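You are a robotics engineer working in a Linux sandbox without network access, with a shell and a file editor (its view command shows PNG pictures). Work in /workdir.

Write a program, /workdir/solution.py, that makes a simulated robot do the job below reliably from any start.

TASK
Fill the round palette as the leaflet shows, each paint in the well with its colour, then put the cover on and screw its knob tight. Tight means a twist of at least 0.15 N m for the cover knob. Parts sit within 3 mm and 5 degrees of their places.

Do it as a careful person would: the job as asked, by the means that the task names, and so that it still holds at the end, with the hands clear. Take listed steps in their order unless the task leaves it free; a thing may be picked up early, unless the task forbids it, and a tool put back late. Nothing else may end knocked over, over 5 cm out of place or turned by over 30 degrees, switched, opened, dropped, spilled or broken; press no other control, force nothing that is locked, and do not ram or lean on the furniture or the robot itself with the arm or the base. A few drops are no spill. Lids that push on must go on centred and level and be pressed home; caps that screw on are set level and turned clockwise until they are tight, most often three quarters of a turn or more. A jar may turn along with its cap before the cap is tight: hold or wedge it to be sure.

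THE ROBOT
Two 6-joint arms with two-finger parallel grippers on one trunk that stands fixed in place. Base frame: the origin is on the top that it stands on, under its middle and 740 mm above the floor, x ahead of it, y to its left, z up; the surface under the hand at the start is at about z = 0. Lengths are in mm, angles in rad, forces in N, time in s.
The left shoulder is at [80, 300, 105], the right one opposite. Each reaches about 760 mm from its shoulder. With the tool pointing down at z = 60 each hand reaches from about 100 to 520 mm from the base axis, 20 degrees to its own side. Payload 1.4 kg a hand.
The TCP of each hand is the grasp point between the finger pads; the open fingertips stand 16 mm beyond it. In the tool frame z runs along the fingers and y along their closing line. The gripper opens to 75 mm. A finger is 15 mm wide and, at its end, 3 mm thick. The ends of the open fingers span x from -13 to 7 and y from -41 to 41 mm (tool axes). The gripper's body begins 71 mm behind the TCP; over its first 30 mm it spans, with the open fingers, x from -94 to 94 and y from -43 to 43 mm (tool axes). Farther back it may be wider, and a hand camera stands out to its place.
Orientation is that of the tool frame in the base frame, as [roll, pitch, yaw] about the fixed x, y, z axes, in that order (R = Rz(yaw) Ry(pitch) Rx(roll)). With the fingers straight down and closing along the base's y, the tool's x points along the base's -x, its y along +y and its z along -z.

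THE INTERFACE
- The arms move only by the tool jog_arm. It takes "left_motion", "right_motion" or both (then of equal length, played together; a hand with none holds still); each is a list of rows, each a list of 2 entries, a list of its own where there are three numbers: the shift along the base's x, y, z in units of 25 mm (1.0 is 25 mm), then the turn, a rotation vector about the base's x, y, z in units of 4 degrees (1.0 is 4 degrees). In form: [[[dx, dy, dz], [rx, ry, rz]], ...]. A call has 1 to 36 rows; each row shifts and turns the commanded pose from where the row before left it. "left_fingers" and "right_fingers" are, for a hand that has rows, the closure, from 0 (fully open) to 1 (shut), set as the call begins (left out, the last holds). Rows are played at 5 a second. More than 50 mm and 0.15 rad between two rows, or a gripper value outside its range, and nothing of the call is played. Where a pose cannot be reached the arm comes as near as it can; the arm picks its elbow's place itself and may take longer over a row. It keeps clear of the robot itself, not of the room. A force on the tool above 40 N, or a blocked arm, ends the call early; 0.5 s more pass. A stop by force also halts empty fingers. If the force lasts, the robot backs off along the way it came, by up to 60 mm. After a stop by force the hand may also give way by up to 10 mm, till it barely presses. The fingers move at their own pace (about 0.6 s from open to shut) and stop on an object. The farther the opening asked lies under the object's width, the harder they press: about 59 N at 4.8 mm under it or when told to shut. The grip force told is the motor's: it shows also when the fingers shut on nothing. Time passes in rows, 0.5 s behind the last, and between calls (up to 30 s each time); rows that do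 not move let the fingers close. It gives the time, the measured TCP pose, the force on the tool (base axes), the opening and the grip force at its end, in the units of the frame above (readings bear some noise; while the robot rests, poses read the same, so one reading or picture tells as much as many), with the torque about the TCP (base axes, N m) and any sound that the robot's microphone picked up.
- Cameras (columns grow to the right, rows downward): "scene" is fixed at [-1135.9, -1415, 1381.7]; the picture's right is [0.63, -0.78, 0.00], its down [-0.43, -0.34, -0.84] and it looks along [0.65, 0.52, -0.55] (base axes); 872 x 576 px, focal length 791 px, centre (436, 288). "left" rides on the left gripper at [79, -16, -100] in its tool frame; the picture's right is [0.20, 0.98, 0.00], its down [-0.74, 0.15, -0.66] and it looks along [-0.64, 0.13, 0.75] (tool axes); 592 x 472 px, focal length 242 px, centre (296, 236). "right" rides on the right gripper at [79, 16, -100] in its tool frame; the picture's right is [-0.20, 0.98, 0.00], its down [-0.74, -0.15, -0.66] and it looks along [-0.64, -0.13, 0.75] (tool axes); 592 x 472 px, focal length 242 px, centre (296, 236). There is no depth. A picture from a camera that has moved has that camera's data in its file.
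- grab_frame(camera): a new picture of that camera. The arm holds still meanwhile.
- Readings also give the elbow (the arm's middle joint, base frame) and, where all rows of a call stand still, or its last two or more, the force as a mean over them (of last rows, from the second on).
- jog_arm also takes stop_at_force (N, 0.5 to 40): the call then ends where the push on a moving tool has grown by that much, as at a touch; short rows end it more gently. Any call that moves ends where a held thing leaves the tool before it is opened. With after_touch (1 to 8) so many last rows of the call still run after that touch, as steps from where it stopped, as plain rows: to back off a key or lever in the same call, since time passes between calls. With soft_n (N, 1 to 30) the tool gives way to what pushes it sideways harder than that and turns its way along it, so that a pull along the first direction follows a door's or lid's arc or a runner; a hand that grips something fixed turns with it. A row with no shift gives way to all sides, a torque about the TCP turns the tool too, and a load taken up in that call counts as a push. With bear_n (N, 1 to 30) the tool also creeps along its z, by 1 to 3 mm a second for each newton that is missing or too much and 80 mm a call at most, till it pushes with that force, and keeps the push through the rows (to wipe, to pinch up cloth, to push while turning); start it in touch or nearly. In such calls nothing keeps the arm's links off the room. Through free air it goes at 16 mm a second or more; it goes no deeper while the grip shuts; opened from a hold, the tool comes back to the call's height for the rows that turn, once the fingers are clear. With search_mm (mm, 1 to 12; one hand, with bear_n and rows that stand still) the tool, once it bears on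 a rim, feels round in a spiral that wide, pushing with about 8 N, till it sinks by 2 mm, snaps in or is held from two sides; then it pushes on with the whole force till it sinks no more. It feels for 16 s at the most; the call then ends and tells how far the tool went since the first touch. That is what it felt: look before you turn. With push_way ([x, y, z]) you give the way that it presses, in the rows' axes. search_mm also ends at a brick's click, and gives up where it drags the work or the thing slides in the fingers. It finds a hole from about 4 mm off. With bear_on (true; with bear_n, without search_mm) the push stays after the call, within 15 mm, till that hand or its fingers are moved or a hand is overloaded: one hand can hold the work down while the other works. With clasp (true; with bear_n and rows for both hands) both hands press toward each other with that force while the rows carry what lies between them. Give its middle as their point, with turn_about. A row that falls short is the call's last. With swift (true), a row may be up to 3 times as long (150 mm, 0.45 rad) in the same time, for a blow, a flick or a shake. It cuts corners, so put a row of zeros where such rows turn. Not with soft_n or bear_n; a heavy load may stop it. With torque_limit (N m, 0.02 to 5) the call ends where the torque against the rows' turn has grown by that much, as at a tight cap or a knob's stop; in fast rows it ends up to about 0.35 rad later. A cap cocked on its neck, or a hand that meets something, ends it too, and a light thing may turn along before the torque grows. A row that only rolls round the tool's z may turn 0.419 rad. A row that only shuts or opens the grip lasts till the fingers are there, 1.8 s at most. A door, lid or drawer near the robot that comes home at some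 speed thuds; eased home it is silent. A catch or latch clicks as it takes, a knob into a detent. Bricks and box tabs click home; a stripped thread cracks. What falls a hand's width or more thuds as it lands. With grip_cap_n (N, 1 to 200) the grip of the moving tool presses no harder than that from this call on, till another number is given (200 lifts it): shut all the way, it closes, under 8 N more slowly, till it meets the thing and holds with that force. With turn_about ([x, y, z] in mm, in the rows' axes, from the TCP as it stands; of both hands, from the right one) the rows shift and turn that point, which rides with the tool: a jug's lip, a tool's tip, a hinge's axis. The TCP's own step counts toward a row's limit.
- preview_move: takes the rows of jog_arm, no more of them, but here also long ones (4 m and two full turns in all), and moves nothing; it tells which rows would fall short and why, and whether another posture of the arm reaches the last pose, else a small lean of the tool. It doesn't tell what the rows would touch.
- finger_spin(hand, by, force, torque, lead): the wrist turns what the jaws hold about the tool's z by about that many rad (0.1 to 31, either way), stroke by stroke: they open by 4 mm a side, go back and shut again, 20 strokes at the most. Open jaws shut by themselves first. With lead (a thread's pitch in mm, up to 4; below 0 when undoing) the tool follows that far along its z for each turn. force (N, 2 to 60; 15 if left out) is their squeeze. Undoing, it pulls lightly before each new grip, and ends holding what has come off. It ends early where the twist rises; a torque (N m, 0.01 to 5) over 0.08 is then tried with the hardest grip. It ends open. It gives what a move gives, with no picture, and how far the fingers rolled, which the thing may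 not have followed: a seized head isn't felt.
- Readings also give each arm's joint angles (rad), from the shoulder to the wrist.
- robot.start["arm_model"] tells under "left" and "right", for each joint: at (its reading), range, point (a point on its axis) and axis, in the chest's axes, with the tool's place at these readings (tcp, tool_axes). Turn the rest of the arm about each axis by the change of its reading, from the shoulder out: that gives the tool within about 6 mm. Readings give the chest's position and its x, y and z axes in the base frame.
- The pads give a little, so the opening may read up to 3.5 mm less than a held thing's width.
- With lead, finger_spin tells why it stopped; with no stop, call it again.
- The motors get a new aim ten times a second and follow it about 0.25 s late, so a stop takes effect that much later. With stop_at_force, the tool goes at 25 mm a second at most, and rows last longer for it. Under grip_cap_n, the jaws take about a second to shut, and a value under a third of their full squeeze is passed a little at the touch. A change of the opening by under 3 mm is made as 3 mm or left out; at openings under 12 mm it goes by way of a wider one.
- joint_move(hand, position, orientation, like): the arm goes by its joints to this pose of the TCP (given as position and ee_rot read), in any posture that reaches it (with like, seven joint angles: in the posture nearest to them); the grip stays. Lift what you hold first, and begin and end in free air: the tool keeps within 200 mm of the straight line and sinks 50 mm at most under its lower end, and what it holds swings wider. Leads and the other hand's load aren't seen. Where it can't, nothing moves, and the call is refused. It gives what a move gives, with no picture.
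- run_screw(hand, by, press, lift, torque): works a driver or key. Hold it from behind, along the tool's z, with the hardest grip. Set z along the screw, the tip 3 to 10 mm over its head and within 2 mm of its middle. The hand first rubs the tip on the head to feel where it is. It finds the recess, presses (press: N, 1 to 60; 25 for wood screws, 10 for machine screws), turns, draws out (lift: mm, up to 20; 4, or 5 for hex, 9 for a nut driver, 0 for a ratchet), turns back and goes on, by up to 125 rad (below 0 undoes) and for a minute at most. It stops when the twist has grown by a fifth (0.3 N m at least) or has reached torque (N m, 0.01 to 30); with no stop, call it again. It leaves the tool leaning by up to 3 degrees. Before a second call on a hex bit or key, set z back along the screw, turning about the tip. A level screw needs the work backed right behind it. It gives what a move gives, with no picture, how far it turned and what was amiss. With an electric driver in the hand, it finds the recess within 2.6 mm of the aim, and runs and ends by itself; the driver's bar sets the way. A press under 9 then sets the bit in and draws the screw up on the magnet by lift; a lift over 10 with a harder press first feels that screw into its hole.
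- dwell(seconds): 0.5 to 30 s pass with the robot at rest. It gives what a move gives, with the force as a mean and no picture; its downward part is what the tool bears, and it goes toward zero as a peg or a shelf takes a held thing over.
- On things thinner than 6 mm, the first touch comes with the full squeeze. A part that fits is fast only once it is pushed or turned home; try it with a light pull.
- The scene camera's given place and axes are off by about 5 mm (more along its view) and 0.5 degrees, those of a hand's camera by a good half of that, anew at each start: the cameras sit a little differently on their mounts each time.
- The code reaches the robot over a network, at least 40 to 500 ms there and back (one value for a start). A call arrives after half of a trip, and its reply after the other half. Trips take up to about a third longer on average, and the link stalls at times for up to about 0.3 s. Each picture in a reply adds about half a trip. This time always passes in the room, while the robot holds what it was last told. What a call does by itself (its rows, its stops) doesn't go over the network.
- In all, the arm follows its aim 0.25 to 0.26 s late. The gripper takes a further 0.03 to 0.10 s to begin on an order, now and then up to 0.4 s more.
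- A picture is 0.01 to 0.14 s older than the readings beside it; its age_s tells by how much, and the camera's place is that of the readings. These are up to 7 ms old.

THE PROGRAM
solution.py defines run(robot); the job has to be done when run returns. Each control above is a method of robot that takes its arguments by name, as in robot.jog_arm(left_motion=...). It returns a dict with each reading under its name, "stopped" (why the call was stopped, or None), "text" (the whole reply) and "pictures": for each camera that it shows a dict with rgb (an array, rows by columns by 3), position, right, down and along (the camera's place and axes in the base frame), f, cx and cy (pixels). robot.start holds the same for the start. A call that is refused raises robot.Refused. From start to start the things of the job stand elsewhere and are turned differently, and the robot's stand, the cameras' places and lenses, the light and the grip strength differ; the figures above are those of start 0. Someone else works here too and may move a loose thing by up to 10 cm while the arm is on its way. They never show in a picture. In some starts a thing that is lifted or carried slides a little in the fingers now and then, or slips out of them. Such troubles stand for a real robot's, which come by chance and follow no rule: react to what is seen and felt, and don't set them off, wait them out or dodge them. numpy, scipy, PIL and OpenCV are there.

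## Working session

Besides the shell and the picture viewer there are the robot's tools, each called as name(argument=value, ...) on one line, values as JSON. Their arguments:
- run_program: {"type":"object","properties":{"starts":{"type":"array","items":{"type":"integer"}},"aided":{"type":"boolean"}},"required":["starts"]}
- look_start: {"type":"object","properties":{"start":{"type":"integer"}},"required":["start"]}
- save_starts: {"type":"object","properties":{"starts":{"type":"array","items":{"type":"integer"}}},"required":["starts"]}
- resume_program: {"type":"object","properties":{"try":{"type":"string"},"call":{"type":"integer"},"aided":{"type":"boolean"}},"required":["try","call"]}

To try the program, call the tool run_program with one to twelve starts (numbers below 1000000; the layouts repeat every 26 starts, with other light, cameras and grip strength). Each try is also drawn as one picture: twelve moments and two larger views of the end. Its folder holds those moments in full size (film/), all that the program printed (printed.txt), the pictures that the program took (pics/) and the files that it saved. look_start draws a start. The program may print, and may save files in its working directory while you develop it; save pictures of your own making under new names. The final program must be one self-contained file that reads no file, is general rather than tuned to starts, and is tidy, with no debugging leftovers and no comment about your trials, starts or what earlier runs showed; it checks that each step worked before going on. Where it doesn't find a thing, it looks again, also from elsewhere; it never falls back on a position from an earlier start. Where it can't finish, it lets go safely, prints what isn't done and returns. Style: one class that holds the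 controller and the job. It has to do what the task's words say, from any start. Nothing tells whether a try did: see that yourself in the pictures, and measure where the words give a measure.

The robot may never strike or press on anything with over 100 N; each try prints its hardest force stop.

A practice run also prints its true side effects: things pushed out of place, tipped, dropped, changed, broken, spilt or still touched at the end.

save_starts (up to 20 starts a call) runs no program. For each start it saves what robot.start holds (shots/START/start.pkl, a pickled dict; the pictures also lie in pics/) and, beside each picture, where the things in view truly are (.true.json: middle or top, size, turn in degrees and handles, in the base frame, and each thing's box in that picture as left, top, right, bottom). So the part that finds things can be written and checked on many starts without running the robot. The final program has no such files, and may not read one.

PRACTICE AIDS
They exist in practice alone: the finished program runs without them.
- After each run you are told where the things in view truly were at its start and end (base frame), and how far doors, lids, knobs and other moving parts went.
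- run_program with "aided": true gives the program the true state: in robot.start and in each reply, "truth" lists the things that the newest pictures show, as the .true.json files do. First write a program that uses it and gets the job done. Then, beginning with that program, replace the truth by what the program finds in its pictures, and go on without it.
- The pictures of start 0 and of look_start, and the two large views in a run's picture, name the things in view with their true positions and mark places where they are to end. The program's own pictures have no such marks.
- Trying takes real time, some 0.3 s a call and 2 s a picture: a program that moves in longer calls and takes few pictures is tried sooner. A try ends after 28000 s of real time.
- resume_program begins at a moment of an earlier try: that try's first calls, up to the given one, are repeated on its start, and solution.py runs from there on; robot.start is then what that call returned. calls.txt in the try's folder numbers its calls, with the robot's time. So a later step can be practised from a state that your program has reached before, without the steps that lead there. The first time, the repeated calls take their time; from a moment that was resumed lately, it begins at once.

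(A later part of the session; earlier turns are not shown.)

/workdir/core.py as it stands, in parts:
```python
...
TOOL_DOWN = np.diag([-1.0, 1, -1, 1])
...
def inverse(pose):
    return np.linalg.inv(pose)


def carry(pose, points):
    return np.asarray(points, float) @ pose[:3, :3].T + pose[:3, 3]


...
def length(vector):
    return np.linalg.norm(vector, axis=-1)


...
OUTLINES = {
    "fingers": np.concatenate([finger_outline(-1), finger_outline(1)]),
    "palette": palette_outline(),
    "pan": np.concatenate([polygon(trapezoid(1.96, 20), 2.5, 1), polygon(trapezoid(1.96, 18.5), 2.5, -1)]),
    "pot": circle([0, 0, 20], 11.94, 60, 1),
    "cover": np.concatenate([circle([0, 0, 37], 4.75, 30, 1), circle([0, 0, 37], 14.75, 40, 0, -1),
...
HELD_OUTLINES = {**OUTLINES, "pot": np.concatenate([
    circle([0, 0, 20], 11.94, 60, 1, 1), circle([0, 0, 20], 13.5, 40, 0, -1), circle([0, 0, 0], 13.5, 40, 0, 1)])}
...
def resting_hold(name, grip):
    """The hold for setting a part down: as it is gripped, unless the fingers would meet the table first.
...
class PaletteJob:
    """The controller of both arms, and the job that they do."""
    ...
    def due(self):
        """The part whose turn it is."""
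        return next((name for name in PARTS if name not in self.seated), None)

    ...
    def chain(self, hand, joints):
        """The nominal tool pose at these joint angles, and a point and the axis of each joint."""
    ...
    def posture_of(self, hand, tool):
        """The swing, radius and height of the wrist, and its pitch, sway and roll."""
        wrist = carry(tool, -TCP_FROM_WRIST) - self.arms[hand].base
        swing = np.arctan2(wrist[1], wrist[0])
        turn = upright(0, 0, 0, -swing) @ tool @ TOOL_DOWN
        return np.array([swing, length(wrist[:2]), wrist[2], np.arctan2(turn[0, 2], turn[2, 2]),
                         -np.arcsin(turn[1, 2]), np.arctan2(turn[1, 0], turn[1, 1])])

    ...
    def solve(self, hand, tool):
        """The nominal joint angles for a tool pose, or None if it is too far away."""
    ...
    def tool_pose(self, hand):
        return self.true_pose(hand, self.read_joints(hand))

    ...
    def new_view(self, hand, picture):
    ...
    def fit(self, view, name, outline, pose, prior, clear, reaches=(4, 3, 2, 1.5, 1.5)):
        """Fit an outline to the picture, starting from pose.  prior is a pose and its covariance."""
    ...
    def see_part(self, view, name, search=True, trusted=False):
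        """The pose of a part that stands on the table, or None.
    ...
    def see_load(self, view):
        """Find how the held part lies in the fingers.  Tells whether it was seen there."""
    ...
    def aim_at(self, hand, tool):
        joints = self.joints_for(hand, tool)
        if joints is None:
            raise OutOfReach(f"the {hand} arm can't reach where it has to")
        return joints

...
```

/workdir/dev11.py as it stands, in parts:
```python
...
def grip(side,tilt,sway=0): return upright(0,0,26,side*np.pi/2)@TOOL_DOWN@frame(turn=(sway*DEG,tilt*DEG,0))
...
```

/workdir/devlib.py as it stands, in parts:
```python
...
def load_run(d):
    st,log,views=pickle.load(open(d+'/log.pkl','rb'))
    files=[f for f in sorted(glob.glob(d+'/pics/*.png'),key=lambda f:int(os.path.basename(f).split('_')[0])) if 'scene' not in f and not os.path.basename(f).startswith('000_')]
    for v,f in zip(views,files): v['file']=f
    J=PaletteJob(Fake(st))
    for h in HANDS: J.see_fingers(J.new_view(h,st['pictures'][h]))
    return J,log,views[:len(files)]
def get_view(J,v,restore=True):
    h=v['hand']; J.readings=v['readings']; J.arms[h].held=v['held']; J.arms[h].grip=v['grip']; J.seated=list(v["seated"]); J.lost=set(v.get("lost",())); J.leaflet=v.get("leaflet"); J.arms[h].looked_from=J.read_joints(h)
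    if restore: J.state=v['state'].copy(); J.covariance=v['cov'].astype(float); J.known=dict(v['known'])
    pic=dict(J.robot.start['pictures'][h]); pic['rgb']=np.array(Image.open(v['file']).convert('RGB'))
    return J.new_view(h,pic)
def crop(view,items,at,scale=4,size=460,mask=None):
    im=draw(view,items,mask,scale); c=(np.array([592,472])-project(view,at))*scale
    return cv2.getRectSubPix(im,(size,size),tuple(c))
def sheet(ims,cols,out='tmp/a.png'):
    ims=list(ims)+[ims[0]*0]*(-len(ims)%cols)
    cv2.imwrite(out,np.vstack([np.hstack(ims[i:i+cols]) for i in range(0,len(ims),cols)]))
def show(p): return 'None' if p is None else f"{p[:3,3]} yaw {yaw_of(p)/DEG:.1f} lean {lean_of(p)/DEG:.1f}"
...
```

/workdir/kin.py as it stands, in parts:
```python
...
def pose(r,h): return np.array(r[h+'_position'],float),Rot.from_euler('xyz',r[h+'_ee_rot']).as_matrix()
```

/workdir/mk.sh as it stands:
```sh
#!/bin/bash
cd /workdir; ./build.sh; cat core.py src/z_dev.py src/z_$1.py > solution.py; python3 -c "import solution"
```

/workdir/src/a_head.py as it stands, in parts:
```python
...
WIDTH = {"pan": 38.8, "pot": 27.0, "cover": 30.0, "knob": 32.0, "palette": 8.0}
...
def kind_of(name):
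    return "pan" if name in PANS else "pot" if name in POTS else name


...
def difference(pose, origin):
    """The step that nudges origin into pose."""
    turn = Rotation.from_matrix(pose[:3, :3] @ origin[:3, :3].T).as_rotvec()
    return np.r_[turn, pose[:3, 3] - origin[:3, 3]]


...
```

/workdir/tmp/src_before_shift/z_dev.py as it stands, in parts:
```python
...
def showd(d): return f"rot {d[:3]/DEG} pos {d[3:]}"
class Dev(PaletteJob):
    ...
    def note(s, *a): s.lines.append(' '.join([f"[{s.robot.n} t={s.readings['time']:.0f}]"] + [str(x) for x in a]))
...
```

run_program(starts=[124,128], aided=true)

```text
start 124: the program ran to its end; ended at 895 s after 461 calls; force stops 0; side effects: none; picture: runs/050_start124/film.png
truly, at the start (base frame, mm): round palette middle [324.0, -202.0, 35.0], turned -83.0 degrees; blue paint pan middle [278.0, -18.0, 10.0], turned -13.0 degrees; red paint pan middle [370.0, -16.0, 10.0], turned 2.0 degrees; green paint pan middle [480.0, -18.0, 10.0], turned -4.0 degrees; yellow paint pan middle [214.0, 81.0, 10.0], turned 33.0 degrees; purple paint pan middle [390.0, 75.0, 10.0], turned -1.0 degrees; orange paint pan middle [491.0, 87.0, 10.0], turned 14.0 degrees; teal paint pan middle [277.0, 177.0, 10.0], turned 9.0 degrees; pink paint pan middle [375.0, 214.0, 10.0], turned -30.0 degrees; grey paint pot middle [218.0, -373.0, 10.0], turned -76.0 degrees; black paint pot middle [210.0, -421.0, 10.0], turned -99.0 degrees; palette cover middle [404.0, -482.0, 18.0], turned -96.0 degrees; cover knob middle [558.0, 168.0, 9.0], turned -101.0 degrees; palette leaflet middle [644.0, -168.0, 133.0], turned -88.0 degrees; saucer middle [57.0, -535.0, 14.0], turned -90.0 degrees
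truly, at the end (base frame, mm): round palette middle [325.0, -202.0, 35.0], turned -83.0 degrees; blue paint pan middle [266.0, -157.0, 22.0], turned 142.0 degrees; red paint pan middle [333.0, -275.0, 22.0], turned -83.0 degrees; green paint pan middle [370.0, -143.0, 22.0], turned 52.0 degrees; yellow paint pan middle [398.0, -193.0, 22.0], turned 7.0 degrees; purple paint pan middle [252.0, -210.0, 22.0], turned -173.0 degrees; orange paint pan middle [383.0, -247.0, 22.0], turned -38.0 degrees; teal paint pan middle [315.0, -128.0, 22.0], turned 97.0 degrees; pink paint pan middle [279.0, -260.0, 22.0], turned -128.0 degrees; grey paint pot middle [342.0, -224.0, 22.0], turned -98.0 degrees; black paint pot middle [335.0, -176.0, 22.0], turned 43.0 degrees; brown paint pot middle [297.0, -206.0, 22.0], turned -56.0 degrees; palette cover middle [324.0, -202.0, 39.0], turned -47.0 degrees; cover knob middle [325.0, -202.0, 66.0], turned 152.0 degrees; saucer middle [57.0, -535.0, 14.0], turned -90.0 degrees; unfinished study middle [82.0, -680.0, 33.0], turned -90.0 degrees
The palette is filled, its cover is on and the knob is tight.

start 128: the program ran to its end; ended at 975 s after 492 calls; force stops 0; side effects: none; picture: runs/050_start128/film.png
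truly, at the start (base frame, mm): round palette middle [388.0, -202.0, 35.0], turned -97.0 degrees; blue paint pan middle [227.0, 2.0, 10.0], turned -13.0 degrees; red paint pan middle [307.0, -23.0, 10.0], turned 11.0 degrees; green paint pan middle [504.0, -20.0, 10.0], turned 1.0 degrees; yellow paint pan middle [298.0, 70.0, 10.0], turned 2.0 degrees; purple paint pan middle [383.0, 24.0, 10.0], turned 25.0 degrees; orange paint pan middle [477.0, 82.0, 10.0], turned -29.0 degrees; teal paint pan middle [223.0, 190.0, 10.0], turned 19.0 degrees; pink paint pan middle [396.0, 213.0, 10.0], turned 2.0 degrees; grey paint pot middle [224.0, -338.0, 10.0], turned -60.0 degrees; black paint pot middle [255.0, -411.0, 10.0], turned -73.0 degrees; brown paint pot middle [146.0, -416.0, 10.0], turned -86.0 degrees; palette cover middle [419.0, -462.0, 18.0], turned -89.0 degrees; cover knob middle [532.0, 172.0, 9.0], turned -74.0 degrees; palette leaflet middle [652.0, -233.0, 133.0], turned -90.0 degrees; saucer middle [57.0, -535.0, 14.0], turned -90.0 degrees
truly, at the end (base frame, mm): round palette middle [388.0, -202.0, 35.0], turned -97.0 degrees; blue paint pan middle [343.0, -145.0, 22.0], turned 128.0 degrees; red paint pan middle [379.0, -276.0, 22.0], turned -97.0 degrees; green paint pan middle [447.0, -157.0, 22.0], turned 38.0 degrees; yellow paint pan middle [462.0, -212.0, 22.0], turned -7.0 degrees; purple paint pan middle [315.0, -194.0, 22.0], turned 174.0 degrees; orange paint pan middle [435.0, -261.0, 22.0], turned -52.0 degrees; teal paint pan middle [396.0, -129.0, 22.0], turned 83.0 degrees; pink paint pan middle [331.0, -248.0, 22.0], turned -142.0 degrees; grey paint pot middle [400.0, -229.0, 22.0], turned -97.0 degrees; black paint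 pot middle [406.0, -180.0, 22.0], turned 10.0 degrees; brown paint pot middle [360.0, -199.0, 22.0], turned -2.0 degrees; palette cover middle [388.0, -202.0, 39.0], turned -46.0 degrees; cover knob middle [388.0, -202.0, 66.0], turned -108.0 degrees; saucer middle [57.0, -535.0, 14.0], turned -90.0 degrees; palette leaflet middle [652.0, -233.0, 133.0], turned -90.0 degrees
Trouble with the teal pan: stopped in row 6 (right hand): the held thing left the tool; the commanded pose is now the measured one.
The palette is filled, its cover is on and the knob is tight.
```

```bash
cd /workdir && cat > dev92.py <<'E'
from devlib import *
import sys
d='runs/'+sys.argv[1]
J,_,_=load_run('runs/050_'+sys.argv[1][4:])
t=[l.split() for l in open(d+'/calls.txt').read().split('\n') if l]
fs=[f for f in sorted(glob.glob(d+'/pics/*.png'),key=lambda f:int(os.path.basename(f).split('_')[0])) if not os.path.basename(f).startswith('000_')]
P=dict(zip([int(l[0]) for l in t if l[3]=='grab_frame'],fs))
for n in map(int,sys.argv[2:]):
    j=json.load(open(P[n][:-3]+'json')); h='left' if 'left' in P[n] else 'right'
    j=j.get('camera',j) if isinstance(j.get('camera'),dict) else j
    C=np.eye(4); C[:3,:3]=np.array([j['right'],j['down'],j['along']]).T; C[:3,3]=j['position']
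    tool=C@inverse(J.arms[h].mount); q=J.solve(h,tool)
    print(n,h,show(tool@TOOL_DOWN),'cam z %.0f'%C[2,3],'posture',J.posture_of(h,tool)*[57.3,1,1,57.3,57.3,57.3],'elbow',J.chain(h,q)[1][2] if q is not None else None)
E
python3 dev92.py 049_start128 258 260 291 293 295 302 308; python3 dev92.py 049_start124 291 293 296 298 306 314 322 330 338 343
cat > solution.py <<'E'
def run(robot):
    r = robot.start
    print(r['text'][:900])
    print([(t['name'], t['centre'], t['yaw'], t['tilt']) for t in robot.grab_frame(camera='right')['truth'] if 'purple' in t['name']])
E
```

```text
258 right [207.82 -15.9  107.12] yaw -22.5 lean 4.0 cam z 204 posture [ 55.59 337.68 168.56   3.67  -1.48 -78.14] elbow [ 111.22 -225.48  359.42]
260 right [172.4   10.81  70.31] yaw -39.6 lean 1.2 cam z 168 posture [  63.2   319.99  132.43    0.54   -1.01 -102.77] elbow [  93.41 -234.17  363.45]
291 left [263.93 164.48 163.15] yaw -35.0 lean 10.4 cam z 249 posture [-32.43 258.79 229.51 -10.1   -2.34  -2.36] elbow [ 57.28 301.69 367.97]
293 left [163.12  49.92  56.64] yaw -54.2 lean 38.2 cam z 87 posture [-72.06 204.54 109.52 -36.85  10.96  14.23] elbow [ 35.28 376.54 349.1 ]
295 left [156.01  60.13  31.29] yaw -47.6 lean 54.6 cam z 24 posture [-88.7  178.05  57.99 -41.59  39.24  25.65] elbow [ 58.08 388.8  345.48]
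302 left [160.53  39.15  98.85] yaw -50.8 lean 55.5 cam z 89 posture [-87.52 195.31 123.56 -44.42  37.61  20.91] elbow [ 55.68 401.84 339.1 ]
308 left [167.29  57.9  110.8 ] yaw -50.5 lean 54.2 cam z 104 posture [-85.67 183.59 137.77 -42.78  37.25  20.15] elbow [ 51.28 416.19 330.9 ]
291 right [394.52  64.03  17.09] yaw 94.0 lean 14.1 cam z 96 posture [ 47.1  501.79  83.93  -7.75  11.79  46.12] elbow [ 223.36 -124.43  251.2 ]
293 right [394.44  64.07  17.27] yaw 94.1 lean 14.2 cam z 96 posture [ 47.09 501.51  84.12  -7.81  11.86  46.24] elbow [ 223.12 -124.72  251.76]
296 right [394.47  63.94  39.5 ] yaw 94.1 lean 13.9 cam z 119 posture [ 47.02 503.81 106.22  -7.    12.04  46.32] elbow [ 228.08 -119.84  240.8 ]
298 right [232.43 -46.5   27.11] yaw 66.0 lean 7.7 cam z 119 posture [ 54.34 334.27  91.7   -5.24   5.7   11.44] elbow [ 113.39 -225.83  359.16]
306 right [183.83 -20.58  41.9 ] yaw 79.6 lean 10.1 cam z 129 posture [ 64.7  324.98 107.66  -7.87   6.4   14.48] elbow [  92.05 -232.53  363.26]
314 right [256.18   6.14  40.49] yaw 66.4 lean 11.3 cam z 124 posture [ 56.47 376.15 106.96 -10.43   4.47   9.53] elbow [ 125.85 -200.88  349.72]
322 right [294.08 -33.3   39.2 ] yaw 51.8 lean 10.6 cam z 124 posture [ 47.68 368.87 105.51 -10.11   3.29   3.78] elbow [ 136.3  -216.43  352.01]
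330 right [187.8   43.22  41.33] yaw 79.9 lean 11.6 cam z 124 posture [ 68.86 377.58 107.91 -10.79   4.41  10.59] elbow [ 103.27 -188.46  349.45]
338 right [200.44 -74.82  34.11] yaw 66.1 lean 10.9 cam z 118 posture [ 56.98 278.85 100.52 -10.15   4.07   8.8 ] elbow [  76.63 -274.67  368.8 ]
343 right [205.06 -71.93  53.31] yaw 65.3 lean 4.9 cam z 159 posture [ 57.49 326.32 110.96   4.32   2.22   7.93] elbow [ 108.23 -224.58  359.67]
```

resume_program(try="049_start124", call=301, aided=true)

```text
start 124: the program ran to its end; ended at 530 s after 1 calls; force stops 0; side effects: cw purple is still touched; picture: runs/051_start124/film.png
truly, at the start (base frame, mm): round palette middle [324.0, -202.0, 35.0], turned -83.0 degrees; blue paint pan middle [278.0, -18.0, 10.0], turned -13.0 degrees; red paint pan middle [370.0, -16.0, 10.0], turned 2.0 degrees; green paint pan middle [480.0, -18.0, 10.0], turned -4.0 degrees; yellow paint pan middle [214.0, 81.0, 10.0], turned 33.0 degrees; purple paint pan middle [390.0, 75.0, 10.0], turned -1.0 degrees; orange paint pan middle [491.0, 87.0, 10.0], turned 14.0 degrees; teal paint pan middle [277.0, 177.0, 10.0], turned 9.0 degrees; pink paint pan middle [375.0, 214.0, 10.0], turned -30.0 degrees; grey paint pot middle [218.0, -373.0, 10.0], turned -76.0 degrees; black paint pot middle [210.0, -421.0, 10.0], turned -99.0 degrees; palette cover middle [404.0, -482.0, 18.0], turned -96.0 degrees; cover knob middle [558.0, 168.0, 9.0], turned -101.0 degrees; palette leaflet middle [644.0, -168.0, 133.0], turned -88.0 degrees; saucer middle [57.0, -535.0, 14.0], turned -90.0 degrees
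truly, at the end (base frame, mm): round palette middle [324.0, -202.0, 35.0], turned -83.0 degrees; blue paint pan middle [266.0, -157.0, 22.0], turned 142.0 degrees; green paint pan middle [370.0, -143.0, 22.0], turned 52.0 degrees; purple paint pan middle [239.0, -15.0, 11.0], turned -30.0 degrees; orange paint pan middle [382.0, -247.0, 22.0], turned -38.0 degrees; teal paint pan middle [315.0, -128.0, 22.0], turned 97.0 degrees; pink paint pan middle [279.0, -260.0, 22.0], turned -128.0 degrees; brown paint pot middle [296.0, -206.0, 22.0], turned -56.0 degrees; palette cover middle [404.0, -482.0, 18.0], turned -96.0 degrees; cover knob middle [558.0, 168.0, 9.0], turned -101.0 degrees; palette leaflet middle [644.0, -168.0, 133.0], turned -88.0 degrees
time: 529.3
left_position: [258.2, 326.7, 123.8]
left_ee_rot: [-3.119, 0.028, -2.955]
left_contact_force: [1.4, -0.3, 0.1]
left_moment: [0.04, -0.03, 0.03]
left_grip_width: 74.9
left_gripper_force: 0.1
left_joint angles: [-0.157, -0.134, 0.0, 1.951, 1.297, 1.55, 0.03]
left_elbow: [44.9, 297.9, 367.0]
right_position: [244.6, -31.5, 17.0]
right_ee_rot: [3.086, 0.204, -2.012]
right_contact_force: [-0.8, -1.4, 5.5]
right_moment: [0.15, -0.15, -0.04]
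right_grip_width: 37.9
right_gripper_force: 53.3
right_joint angles: [0.944, 0.271, 0.0, 1.941, 0.74, 1.478, -0.182]
right_elbow: [113.1, -227.1, 359.1]
right joints allow a turn about the tool's z of: [2.269, -1.92]
chest position: [0.1, -0.1, 105.0]
chest axes: [[1.0, 0.0, 0.0], [0.0, 1.0, 0.0], [0.0, 0.0, 1.0]]
[('purple paint pan', [239.0, -15.0, 11.0], -30.0, 2)]
```

```bash
cd /workdir && grep -n -A9 'plan purple' runs/050_start124/notes.txt | cut -c1-190 | head -12; cat > dev93.py <<'E'
from devlib import *
import sys
d='runs/049_start124'
J,log,views=load_run('runs/050_start124')
v=[v for v in views if len(v['seated'])==10 and v['held'] is None][1]
for w in views[:views.index(v)][::4]: get_view(J,w)
get_view(J,v)
t=[l.split() for l in open(d+'/calls.txt').read().split('\n') if l]
fs=[f for f in sorted(glob.glob(d+'/pics/*.png'),key=lambda f:int(os.path.basename(f).split('_')[0])) if not os.path.basename(f).startswith('000_')]
P=dict(zip([int(l[0]) for l in t if l[3]=='grab_frame'],fs))
def view_at(n,width):
    j=json.load(open(P[n][:-3]+'json')); h='right'
    C=np.eye(4); C[:3,:3]=np.array([j['right'],j['down'],j['along']]).T; C[:3,3]=j['position']
    q=J.solve(h,C@inverse(J.arms[h].mount)); J.read_joints=lambda hand:q; J.readings=dict(J.readings,right_grip_width=width)
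    pic=dict(J.robot.start['pictures'][h]); pic['rgb']=np.array(Image.open(P[n]).convert('RGB')); return J.new_view(h,pic)
ims=[]
for n in sorted(P):
    if 284<n<294:
        view=view_at(n,62); p=J.see_part(view,'purple',trusted=True); print(n,show(p),'tool',view.tool[:3,3])
        ims.append(crop(view,[(OUTLINES['pan'],p)] if p is not None else [],J.known['purple'][:3,3]+[0,0,15],3,340))
        if p is not None: pose=p
a=J.arms['right']; a.held='purple'; a.grip=inverse(view.tool)@pose; a.grip[1,3]=0; print('hold',show(inverse(a.grip)@TOOL_DOWN))
for n in (296,298,304,306,312,314,330,338):
    view=view_at(n,37.9); ok=J.see_load(view); print(n,ok,'hold',show(inverse(a.grip)@TOOL_DOWN),'rest',show(resting_hold('purple',a.grip)@TOOL_DOWN),'pan',show(view.tool@a.grip))
    ims.append(crop(view,[(HELD_OUTLINES['pan'],view.tool@a.grip)],carry(view.tool@a.grip,[0,0,15]),3,340))
sheet(ims[:10],5)
E
python3 dev93.py
```

```text
135:[265 t=463] plan purple left [ 0.   0.  25.5] yaw -90.0 lean 0.0 at [391.4   75.37   0.  ] yaw -0.7 lean 0.0 0.9s lw 60 room 20
136-[269 t=473] settle rot [-0.03 -0.16 -0.07] pos [-0.07  0.06 -0.83]
137-[271 t=477] settle rot [0.2  0.11 0.11] pos [-0.45  0.44 -2.05]
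138-[273 t=481] settle rot [ 0.06  0.26 -0.02] pos [-0.61  0.37 -1.44]
139-[275 t=484] settle rot [ 0.16 -0.01 -0.17] pos [-0.24  0.16 -0.22]
140-[279 t=487] load purple True rot [0.05 0.16 0.23] pos [-0.08  0.59  0.01] q 0.88 w 37.9  ([391.0, 74.0, 32.0], -1.0, 0)
141-[281 t=490] load purple True rot [-0.01  0.07 -0.08] pos [ 0.01 -0.01  0.01] q 0.84 w 37.9  ([237.0, -17.0, 51.0], 30.0, 1)
142-[282 t=493] settle rot [ 0.39 -0.18 -0.07] pos [0.41 0.49 1.  ]
143:[284 t=496] plan purple right [ 0.   0.  25.5] yaw 90.0 lean 0.0 at [240. -20.   0.] yaw 30.0 lean 0.0 0.0s lw 60 room 20
144-[288 t=506] settle rot [ 0.04  0.1  -0.06] pos [ 0.21  0.18 -0.75]
145-[290 t=510] settle rot [ 0.03  0.11 -0.06] pos [ 0.3  -0.22  0.65]
146-[294 t=513] load purple True rot [ 0.05 -0.17  0.15] pos [ 0.08 -0.45 -0.05] q 0.86 w 37.9  ([239.0, -17.0, 32.0], 30.0, 1)
285 [391.1   75.81   0.06] yaw -0.8 lean 0.0 tool [386.91  69.3   16.76]
287 [391.71  75.24   0.07] yaw -1.0 lean 0.0 tool [388.26  67.89  16.91]
289 [390.54  75.91  -0.09] yaw -0.8 lean 0.0 tool [387.01  68.74  16.87]
291 [390.32  75.98  -0.07] yaw -0.8 lean 0.0 tool [386.99  68.38  16.79]
293 [390.54  75.81   0.04] yaw -0.8 lean 0.0 tool [386.96  68.06  17.08]
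hold [-0.08 -7.83 17.05] yaw 89.6 lean 14.6
296 True hold [-0.23 -6.86 17.3 ] yaw 89.6 lean 14.6 rest [-0.23 -6.86 17.3 ] yaw 89.6 lean 14.6 pan [387.02  74.5   21.72] yaw -0.7 lean 0.8
298 True hold [-0.4  -6.94 17.27] yaw 89.5 lean 14.4 rest [-0.4  -6.94 17.27] yaw 89.5 lean 14.4 pan [228.05 -33.38   9.13] yaw -28.6 lean 5.8
304 True hold [-0.5  -6.84 17.3 ] yaw 90.0 lean 14.4 rest [-0.5  -6.84 17.3 ] yaw 90.0 lean 14.4 pan [239.59 -18.11  70.61] yaw -30.3 lean 2.7
306 True hold [-0.6  -6.78 17.32] yaw 89.7 lean 14.7 rest [-0.6  -6.78 17.32] yaw 89.7 lean 14.7 pan [176.24  -5.73  24.91] yaw -15.3 lean 3.5
312 True hold [-0.43 -6.84 17.29] yaw 89.9 lean 14.9 rest [-0.43 -6.84 17.29] yaw 89.9 lean 14.9 pan [178.84   3.02  70.65] yaw -14.8 lean 1.2
314 True hold [-0.48 -6.81 17.3 ] yaw 89.7 lean 14.8 rest [-0.48 -6.81 17.3 ] yaw 89.7 lean 14.8 pan [251.76  20.09  24.03] yaw -28.7 lean 1.3
330 True hold [-0.71 -6.96 17.26] yaw 90.0 lean 15.1 rest [-0.71 -6.96 17.26] yaw 90.0 lean 15.1 pan [179.57  59.12  25.01] yaw -15.6 lean 1.0
338 True hold [-0.5  -7.11 17.22] yaw 89.9 lean 15.0 rest [-0.5  -7.11 17.22] yaw 89.9 lean 15.0 pan [196.9  -60.61  18.02] yaw -29.2 lean 1.4
```

View /workdir/tmp/a.png

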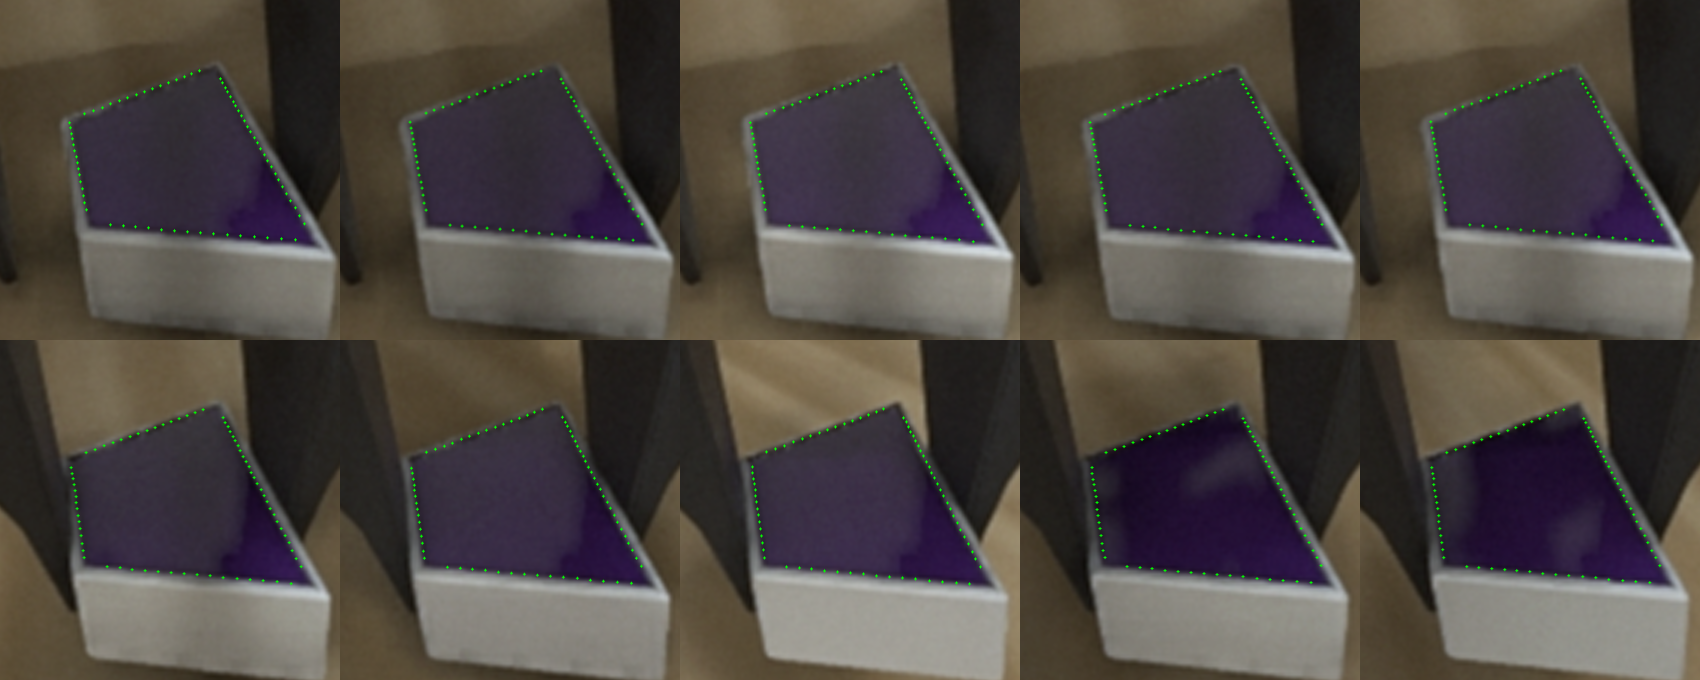

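```bash
cd /workdir && grep -n -A8 '^def gripper_points' src/a_head.py; ./mk.sh full; cat > dev94.py <<'E'
"""Replay an unaided try: the real logic, fed with its recorded pictures and their poses."""
import sys,glob,os,json,pickle,numpy as np
from PIL import Image
from solution import *
d='runs/'+sys.argv[1]; st=pickle.load(open('runs/050_'+sys.argv[1][4:]+'/log.pkl','rb'))[0]; last=int(sys.argv[2])
t=[l.split() for l in open(d+'/calls.txt').read().split('\n') if l]
fs=[f for f in sorted(glob.glob(d+'/pics/*.png'),key=lambda f:int(os.path.basename(f).split('_')[0])) if not os.path.basename(f).startswith('000_')]
P=list(zip([int(l[0]) for l in t if l[3]=='grab_frame'],fs))
class Done(BaseException): pass
class Rob:
    start=st; n=0; truth={}; Refused=KeyError
    def dwell(s,seconds): return J.readings
    def preview_move(s,**k): return {}
class Rep(Dev):
    CP=False; q={}; i=0
    def read_joints(s,h): return s.q[h] if h in s.q else super().read_joints(h)
    def play(s,h,path,opening=None,**o):
        s.arms[h].aim=s.q[h]=path[-1]
        if opening is not None: s.readings=dict(s.readings,**{h+'_grip_width':opening or WIDTH[kind_of(s.due())]-1})
    def settle(s,h,tool,rows=14): s.play(h,[s.aim_at(h,tool)]); s.note('settle to',show(tool@TOOL_DOWN))
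    def load_z(s): return 0
    def look(s,h):
        n,f=P[s.i]; s.i+=1; s.robot.n=n
        if n>last or h not in f: s.note('END',h,f); raise Done
        j=json.load(open(f[:-3]+'json')); C=np.eye(4); C[:3,:3]=np.array([j['right'],j['down'],j['along']]).T; C[:3,3]=j['position']
        want=s.tool_pose(h); s.q[h]=s.solve(h,C@inverse(s.arms[h].mount)); s.note('look',h,showd(difference(s.tool_pose(h),want)),'leaflet',s.leaflet)
        pic=dict(st['pictures'][h]); pic['rgb']=np.array(Image.open(f).convert('RGB')); return s.new_view(h,pic)
J=Rep(Rob())
try: J.run()
except Done: pass
open('tmp/rep.txt','w').write('\n'.join(J.lines))
E
timeout 560 python3 dev94.py 049_start124 306; tail -32 tmp/rep.txt | cut -c1-170; grep -c . tmp/rep.txt
```

```text
293:def gripper_points(width):
294-    """Points all over the gripper and its camera, in the tool's frame."""
295-    hulls = gripper_hulls(width)
296-    return np.concatenate([(hull[:, None] + hull)[np.triu_indices(len(hull))] / 2 for hull in hulls]
297-                          + [cylinder(34, -130, -90) + [75, 0, 0]])
298-
299-
300-OPEN_GRIPPER = gripper_points(60)
301-
Not done: the black pot, the grey pot, the brown pot, the pink pan, the red pan, the orange pan, the yellow pan, the green pan, the teal pan, the blue pan, the purple pan, the cover, the knob ('dict' object is not callable).
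[0 t=0] survey ['black', 'grey', 'brown', 'red', 'yellow', 'green', 'teal', 'blue', 'purple', 'knob']
[3 t=0] look right rot [ 0.08  0.55 -0.26] pos [ 1.    1.19 -1.61] leaflet [ 547. -165.    0.]
[5 t=0] look right rot [-0.55  0.19 -0.58] pos [ 3.67 -0.09 -1.24] leaflet [ 547. -165.    0.]
[8 t=0] look left rot [0.84 1.55 0.22] pos [-3.78  2.99 -5.36] leaflet [ 547. -165.    0.]
[10 t=0] look left rot [ 0.3  -0.13 -0.24] pos [-2.37  2.22 -0.18] leaflet [ 547. -170.    0.]
[12 t=0] look left rot [-0.3  -1.44  0.22] pos [ 2.44 -2.    4.84] leaflet [ 547. -165.    0.]
[12 t=0] plan black right [ 0.   0.  25.5] yaw -75.0 lean 0.0 at [ 213.09 -425.47    0.  ] yaw 0.6 lean 0.0 0.0s lw 47 room 20
[15 t=0] look right rot [-0.5  -0.27  0.69] pos [ 0.93 -1.1   5.37] leaflet [ 547. -170.    0.]
[15 t=0] settle to [ 211.79 -423.79   45.5 ] yaw -74.4 lean 0.0
[17 t=0] look right rot [ 0.26  0.12 -0.1 ] pos [-0.75 -0.45 -0.31] leaflet [ 547. -170.    0.]
[17 t=0] settle to [ 211.51 -423.76   25.5 ] yaw -74.4 lean 0.0
[19 t=0] look right rot [0.15 0.12 0.2 ] pos [-1.01  0.49 -0.5 ] leaflet [ 547. -170.    0.]
[22 t=0] look right rot [0.42 0.41 0.21] pos [-1.21  1.89 -5.63] leaflet [ 547. -170.    0.]
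[22 t=0] settle to [ 211.65 -423.09   25.54] yaw -73.6 lean 0.1
14
```

```bash
cd /workdir && sed -i 's/CP=False; q={}; i=0/CP=False; qq={}; i=0/; s/s\.q\[h\]/s.qq[h]/g; s/h in s\.q else/h in s.qq else/' dev94.py && timeout 560 python3 dev94.py 049_start124 306; grep '!!' tmp/rep.txt | cut -c1-150 | head; tail -14 tmp/rep.txt | cut -c1-150; grep -c . tmp/rep.txt
```

```text
Trouble with the yellow pan: it does not show between the fingers.
[168 t=0] !! load yellow False rot [0. 0. 0.] pos [0. 0. 0.] q 0.47 w 37.8  None
[168 t=0] !! recover yellow None
[170 t=0] !! load yellow False rot [0. 0. 0.] pos [0. 0. 0.] q 0.16 w 37.8  None
[172 t=0] !! load yellow False rot [0. 0. 0.] pos [0. 0. 0.] q 0.31 w 37.8  None
[172 t=0] !! recovered [180.   0.   0.] yaw -15.0 lean 0.0 None
[164 t=0] settle to [ 399.63 -195.07   52.98] yaw 97.6 lean 0.8
[168 t=0] look right rot [ 0.34 -0.16 -0.93] pos [3.03 2.86 6.84] leaflet [ 547. -170.    0.]
[168 t=0] !! load yellow False rot [0. 0. 0.] pos [0. 0. 0.] q 0.47 w 37.8  None
[168 t=0] !! recover yellow None
[170 t=0] look right rot [24.48 -0.77 -9.85] pos [ 83.3  148.58 -41.65] leaflet [ 547. -170.    0.]
[170 t=0] !! load yellow False rot [0. 0. 0.] pos [0. 0. 0.] q 0.16 w 37.8  None
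[172 t=0] look right rot [24.37 -4.17 10.41] pos [303.96 -31.99 -16.37] leaflet [ 547. -170.    0.]
[172 t=0] !! load yellow False rot [0. 0. 0.] pos [0. 0. 0.] q 0.31 w 37.8  None
[172 t=0] settle to [179.7   -0.92  26.68] yaw 75.7 lean 0.8
[172 t=0] !! recovered [180.   0.   0.] yaw -15.0 lean 0.0 None
[172 t=0] plan yellow right [ 0.   0.  25.5] yaw 90.0 lean 0.0 at [180.   0.   0.] yaw -15.0 lean 0.0 0.0s lw 60 room 20
[174 t=0] look right rot [23.84 -4.3  11.23] pos [303.46 -22.94 -39.71] leaflet [ 547. -165.    0.]
[174 t=0] survey ['yellow']
[176 t=0] END left runs/049_start124/pics/209_right.png
152
```

```bash
cd /workdir && python3 - <<'E'
s=open('dev94.py').read()
s=s.replace("    def load_z(s): return 0\n","    def load_z(s): return 100 if P[s.i][0]-s.robot.n<4 else 0\n")
open('dev94.py','w').write(s)
E
timeout 560 python3 dev94.py 049_start124 306; grep '!!' tmp/rep.txt | cut -c1-150 | head; tail -22 tmp/rep.txt | cut -c1-130; grep -c . tmp/rep.txt
```

```text
Trouble with the yellow pan: it does not show between the fingers.
[168 t=0] !! load yellow False rot [0. 0. 0.] pos [0. 0. 0.] q 0.47 w 37.8  None
[168 t=0] !! recover yellow None
[170 t=0] !! load yellow False rot [0. 0. 0.] pos [0. 0. 0.] q 0.16 w 37.8  None
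[172 t=0] !! load yellow False rot [0. 0. 0.] pos [0. 0. 0.] q 0.31 w 37.8  None
[172 t=0] !! recovered [180.   0.   0.] yaw -15.0 lean 0.0 None
[157 t=0] look right rot [-0.24  0.09  0.06] pos [ -0.4   -0.5  -30.04] leaflet [ 547. -170.    0.]
[157 t=0] load yellow True rot [ 0.06 -0.25  1.  ] pos [-1.28  0.35 -0.04] q 0.70 w 37.8  None
[160 t=0] look right rot [-0.43  0.61 25.6 ] pos [-185.35  275.35  -22.05] leaflet [ 547. -170.    0.]
[160 t=0] load yellow True rot [ 0.05 -0.28 -0.21] pos [-0.19 -0.31 -0.03] q 0.84 w 37.8  None
[160 t=0] survey ['palette']
[162 t=0] look right rot [-0.54 -0.52 71.55] pos [104.92   0.3  -53.17] leaflet [ 547. -170.    0.]
[164 t=0] look right rot [ 0.32  0.44 -0.59] pos [ -1.8    1.53 -18.35] leaflet [ 547. -170.    0.]
[164 t=0] load yellow True rot [ 0.04 -0.24 -0.  ] pos [-0.04 -0.05 -0.03] q 0.80 w 37.8  None
[164 t=0] settle to [ 399.63 -195.07   52.98] yaw 97.6 lean 0.8
[168 t=0] look right rot [ 0.34 -0.16 -0.93] pos [3.03 2.86 6.84] leaflet [ 547. -170.    0.]
[168 t=0] !! load yellow False rot [0. 0. 0.] pos [0. 0. 0.] q 0.47 w 37.8  None
[168 t=0] !! recover yellow None
[170 t=0] look right rot [24.48 -0.77 -9.85] pos [ 83.3  148.58 -41.65] leaflet [ 547. -170.    0.]
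[170 t=0] !! load yellow False rot [0. 0. 0.] pos [0. 0. 0.] q 0.16 w 37.8  None
[172 t=0] look right rot [24.37 -4.17 10.41] pos [303.96 -31.99 -16.37] leaflet [ 547. -170.    0.]
[172 t=0] !! load yellow False rot [0. 0. 0.] pos [0. 0. 0.] q 0.31 w 37.8  None
[172 t=0] settle to [179.7   -0.92  26.68] yaw 75.7 lean 0.8
[172 t=0] !! recovered [180.   0.   0.] yaw -15.0 lean 0.0 None
[172 t=0] plan yellow right [ 0.   0.  25.5] yaw 90.0 lean 0.0 at [180.   0.   0.] yaw -15.0 lean 0.0 0.0s lw 60 room 20
[174 t=0] look right rot [23.84 -4.3  11.23] pos [303.46 -22.94 -39.71] leaflet [ 547. -165.    0.]
[174 t=0] survey ['yellow']
[176 t=0] END left runs/049_start124/pics/209_right.png
152
```

```bash
cd /workdir && python3 - <<'E'
s=open('dev94.py').read()
s=s.replace("J=Rep(Rob())","""import inspect,textwrap
src=textwrap.dedent(inspect.getsource(PaletteJob.grasp)).replace("length(error[3:5]) < max(1.5, step / 2) and abs(error[5]) < step / 2","self.goes_up(error)")
exec(src); Rep.grasp=grasp
def goes_up(s,error):
    z=[json.load(open(P[i][1][:-3]+'json'))['position'][2] for i in (s.i-1,s.i)]; s.note('error',error[3:]); return z[1]-z[0]>10
Rep.goes_up=goes_up
J=Rep(Rob())""")
open('dev94.py','w').write(s)
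E
timeout 560 python3 dev94.py 049_start124 306; grep '!!' tmp/rep.txt | cut -c1-150 | head; tail -30 tmp/rep.txt | cut -c1-130; grep -c . tmp/rep.txt
```

```text
Trouble with the green pan: it does not show between the fingers.
[181 t=0] !! load green False rot [0. 0. 0.] pos [0. 0. 0.] q 0.38 w 37.8  None
[181 t=0] !! recover green None
[184 t=0] !! load green False rot [0. 0. 0.] pos [0. 0. 0.] q 0.38 w 37.8  None
[186 t=0] !! recovered [180.   0.   0.] yaw 60.0 lean 0.0 None
[276 t=0] look left rot [-0.72 -0.65 -0.76] pos [ 2.2  -4.07  1.03] leaflet [ 547. -165.    0.]
[278 t=0] look left rot [-0.12 -0.23 -0.62] pos [-2.41 -1.15  0.7 ] leaflet [ 547. -170.    0.]
[278 t=0] plan purple right [-0.   -4.13 21.92] yaw 90.0 lean 16.0 at [390.62  75.93   0.  ] yaw -0.9 lean 0.0 1.0s lw 60 room 16
[281 t=0] look right rot [ 1.17 -1.46 -0.91] pos [ 4.61 -1.26 16.97] leaflet [ 547. -165.    0.]
[281 t=0] settle to [388.64  65.68  41.86] yaw 88.9 lean 16.0
[283 t=0] look right rot [-0.15  0.13 -0.01] pos [-1.01 -0.26  0.47] leaflet [ 547. -165.    0.]
[283 t=0] settle to [388.75  71.42  21.86] yaw 88.9 lean 16.0
[285 t=0] look right rot [ 0.08 -0.17 -0.19] pos [-0.28  0.07  1.68] leaflet [ 547. -165.    0.]
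[285 t=0] error [-0.08  0.23  1.7 ]
[285 t=0] settle to [388.75  71.42  21.86] yaw 88.9 lean 16.0
[287 t=0] look right rot [-0.08 -0.22 -0.35] pos [ 1.66 -1.33  1.79] leaflet [ 547. -165.    0.]
[287 t=0] error [ 1.87 -1.17  1.8 ]
[287 t=0] settle to [388.75  71.42  21.86] yaw 88.9 lean 16.0
[289 t=0] look right rot [ 0.07 -0.37  0.09] pos [ 0.07 -0.09  1.44] leaflet [ 547. -165.    0.]
[289 t=0] error [-4.19 -6.63 -1.96]
[289 t=0] settle to [392.91  77.58  22.12] yaw 89.5 lean 16.0
[291 t=0] look right rot [-0.57 -0.28 -0.69] pos [-4.66 -6.63 -2.37] leaflet [ 547. -165.    0.]
[291 t=0] error [-3.61 -5.15 -3.4 ]
[291 t=0] settle to [391.71  75.58  22.  ] yaw 89.7 lean 16.0
[293 t=0] look right rot [-0.85 -0.36 -0.76] pos [-3.88 -5.24 -3.24] leaflet [ 547. -165.    0.]
[293 t=0] error [-3.53 -4.08 -4.28]
[296 t=0] look right rot [-1.35  0.34 -0.71] pos [ -4.21  -5.74 -11.31] leaflet [ 547. -165.    0.]
[296 t=0] load purple True rot [ 0.04 -0.12 -0.59] pos [ 0.87  0.71 -0.  ] q 0.58 w 37.8  None
[298 t=0] look right rot [-3.29  5.01  2.34] pos [-10.51  -9.94 -25.  ] leaflet [ 547. -165.    0.]
[298 t=0] load purple True rot [ 0.07 -0.15  0.62] pos [ 0.03 -0.88 -0.02] q 0.64 w 37.8  None
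[298 t=0] settle to [236.05 -26.16  18.41] yaw 59.4 lean 14.7
[298 t=0] plan purple right [ 0.   0.  25.5] yaw 90.0 lean 0.0 at [240. -20.   0.] yaw -30.0 lean 0.0 0.0s lw 60 room 20
[304 t=0] look right rot [12.93 -4.74 -0.35] pos [-3.01 -2.06 26.76] leaflet [ 547. -165.    0.]
[304 t=0] survey ['purple']
[306 t=0] END left runs/049_start124/pics/349_right.png
282
```

```bash
cd /workdir && grep -n -A34 'def learn' src/b_model.py; python3 - <<'E'
s=open('dev94.py').read()
s=s.replace("J=Rep(Rob())","""import devlib
ims=[]
def absorb(s,view,name,fit):
    t0=view.tool.copy(); p0=fit.pose.copy(); r=PaletteJob.absorb(s,view,name,fit)
    if s.robot.n>255 and view.hand=='right':
        s.note('absorb',name,r is not None,'q %.2f'%fit.quality,'fit',p0[:3,3],'tool z %.1f'%view.tool[2,3],'moved',(view.tool-t0)[:3,3])
        if name=='purple' and s.robot.n>280: ims.append(devlib.crop(view,[(OUTLINES['pan'],r if r is not None else p0)],p0[:3,3]+[0,0,15],3,340))
    return r
Rep.absorb=absorb
J=Rep(Rob())""")+"\ndevlib.sheet(ims[:5],5)\n"
open('dev95.py','w').write(s)
E
timeout 560 python3 dev95.py 049_start124 296; awk -F'[[ ]' '$2>255' tmp/rep.txt | grep 'absorb\|plan\|survey\|look left' | cut -c1-130
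```

```text
162:    def learn(self, rows, residual, noise):
163-        """One Kalman update."""
164-        spread = rows @ self.covariance @ rows.T + noise
165-        gain = np.linalg.solve(spread, rows @ self.covariance).T
166-        self.state += gain @ residual
167-        self.covariance -= gain @ spread @ gain.T
168-        self.covariance = (self.covariance + self.covariance.T) / 2
169-
170-    @staticmethod
171-    def states_of(name):
172-        first = 2 * ARM_STATES + 3 * THINGS.index(name)
173-        return slice(first, first + 3)
174-
175-    def reset_place(self, name, pose):
176-        """Take a thing to lie roughly at pose, wherever it was before."""
177-        states = self.states_of(name)
178-        self.state[states] = [yaw_of(pose), pose[0, 3], pose[1, 3]]
179-        self.covariance[states, :] = self.covariance[:, states] = 0
180-        self.covariance[states, states] = np.diag([0.5, 30.0, 30.0]) ** 2
181-
182-    def absorb(self, view, name, fit):
183-        """Learn from the sight of a thing.  Gives its pose, or None if it isn't flat on the table."""
184-        states, arm = self.states_of(name), self.arms[view.hand]
185-        by_arm = self.sensitivity(view.hand, view.joints, fit.pose[:3, 3])
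186-        rows = np.zeros((6, len(self.state)))
187-        rows[:, arm.states] = -by_arm
188-        rows[2:5, states] = np.eye(3)
189-        play = by_arm[:, :6] * JOINT_PLAY
190-        noise = fit.covariance + play @ play.T
191-        self.covariance[states, states] += np.diag([0.001, 0.1, 0.1]) ** 2
192-        for doubt in range(name not in self.known, 3 if name == "palette" else 2):
193-            if doubt:
194-                self.reset_place(name, fit.pose)
195-            if doubt == 2:
196-                self.drift(view.hand, 10)
Trouble with the green pan: it does not show between the fingers.
[257 t=0] absorb blue True q 1.00 fit [239.91 -21.25   0.55] tool z 45.1 moved [ 0.2   0.38 -0.36]
[259 t=0] absorb blue True q 0.93 fit [239.47 -20.98   0.73] tool z 25.1 moved [ 0.2   0.49 -0.35]
[264 t=0] absorb palette True q 0.91 fit [ 322.41 -201.06   -2.48] tool z 69.1 moved [ 1.41 -0.7   0.98]
[266 t=0] absorb palette True q 0.94 fit [ 324.15 -201.97    0.25] tool z 51.6 moved [ 0.49 -0.26 -0.25]
[270 t=0] absorb palette True q 0.83 fit [ 324.23 -202.58    0.31] tool z 61.5 moved [ 0.35  0.12 -0.15]
[270 t=0] plan purple left [ 0.   0.  25.5] yaw -90.0 lean 0.0 at [391.44  74.99   0.  ] yaw -0.6 lean 0.0 1.1s lw 60 room 20
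[273 t=0] look left rot [-0.82 -0.8   0.83] pos [0.54 1.18 8.82] leaflet [ 547. -165.    0.]
[273 t=0] survey ['purple']
[276 t=0] look left rot [-0.72 -0.65 -0.76] pos [ 2.2  -4.07  1.03] leaflet [ 547. -165.    0.]
[278 t=0] look left rot [-0.12 -0.23 -0.62] pos [-2.41 -1.15  0.7 ] leaflet [ 547. -170.    0.]
[278 t=0] plan purple right [-0.   -4.13 21.92] yaw 90.0 lean 16.0 at [390.62  75.93   0.  ] yaw -0.9 lean 0.0 1.1s lw 60 room 16
[281 t=0] absorb purple True q 0.79 fit [386.52  76.87  -6.21] tool z 79.8 moved [ 1.43 -0.36  4.88]
[281 t=0] absorb knob True q 0.99 fit [560.06 170.54  -2.76] tool z 80.4 moved [ 0.59 -0.16  0.61]
[283 t=0] absorb purple False q 0.80 fit [393.89  80.82   5.96] tool z 42.3 moved [0. 0. 0.]
[283 t=0] absorb purple False q 0.79 fit [393.74  80.79   5.93] tool z 42.3 moved [0. 0. 0.]
[285 t=0] absorb purple False q 0.83 fit [393.    73.56  10.18] tool z 23.6 moved [0. 0. 0.]
[289 t=0] absorb purple True q 0.71 fit [393.12  80.32   5.63] tool z 20.2 moved [-0.31 -0.54 -3.16]
[291 t=0] absorb purple True q 0.70 fit [392.1   79.38   2.8 ] tool z 18.6 moved [-0.33 -0.65 -1.19]
[293 t=0] absorb purple True q 0.77 fit [391.95  79.1    1.45] tool z 17.8 moved [-0.29 -0.45 -0.99]
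```

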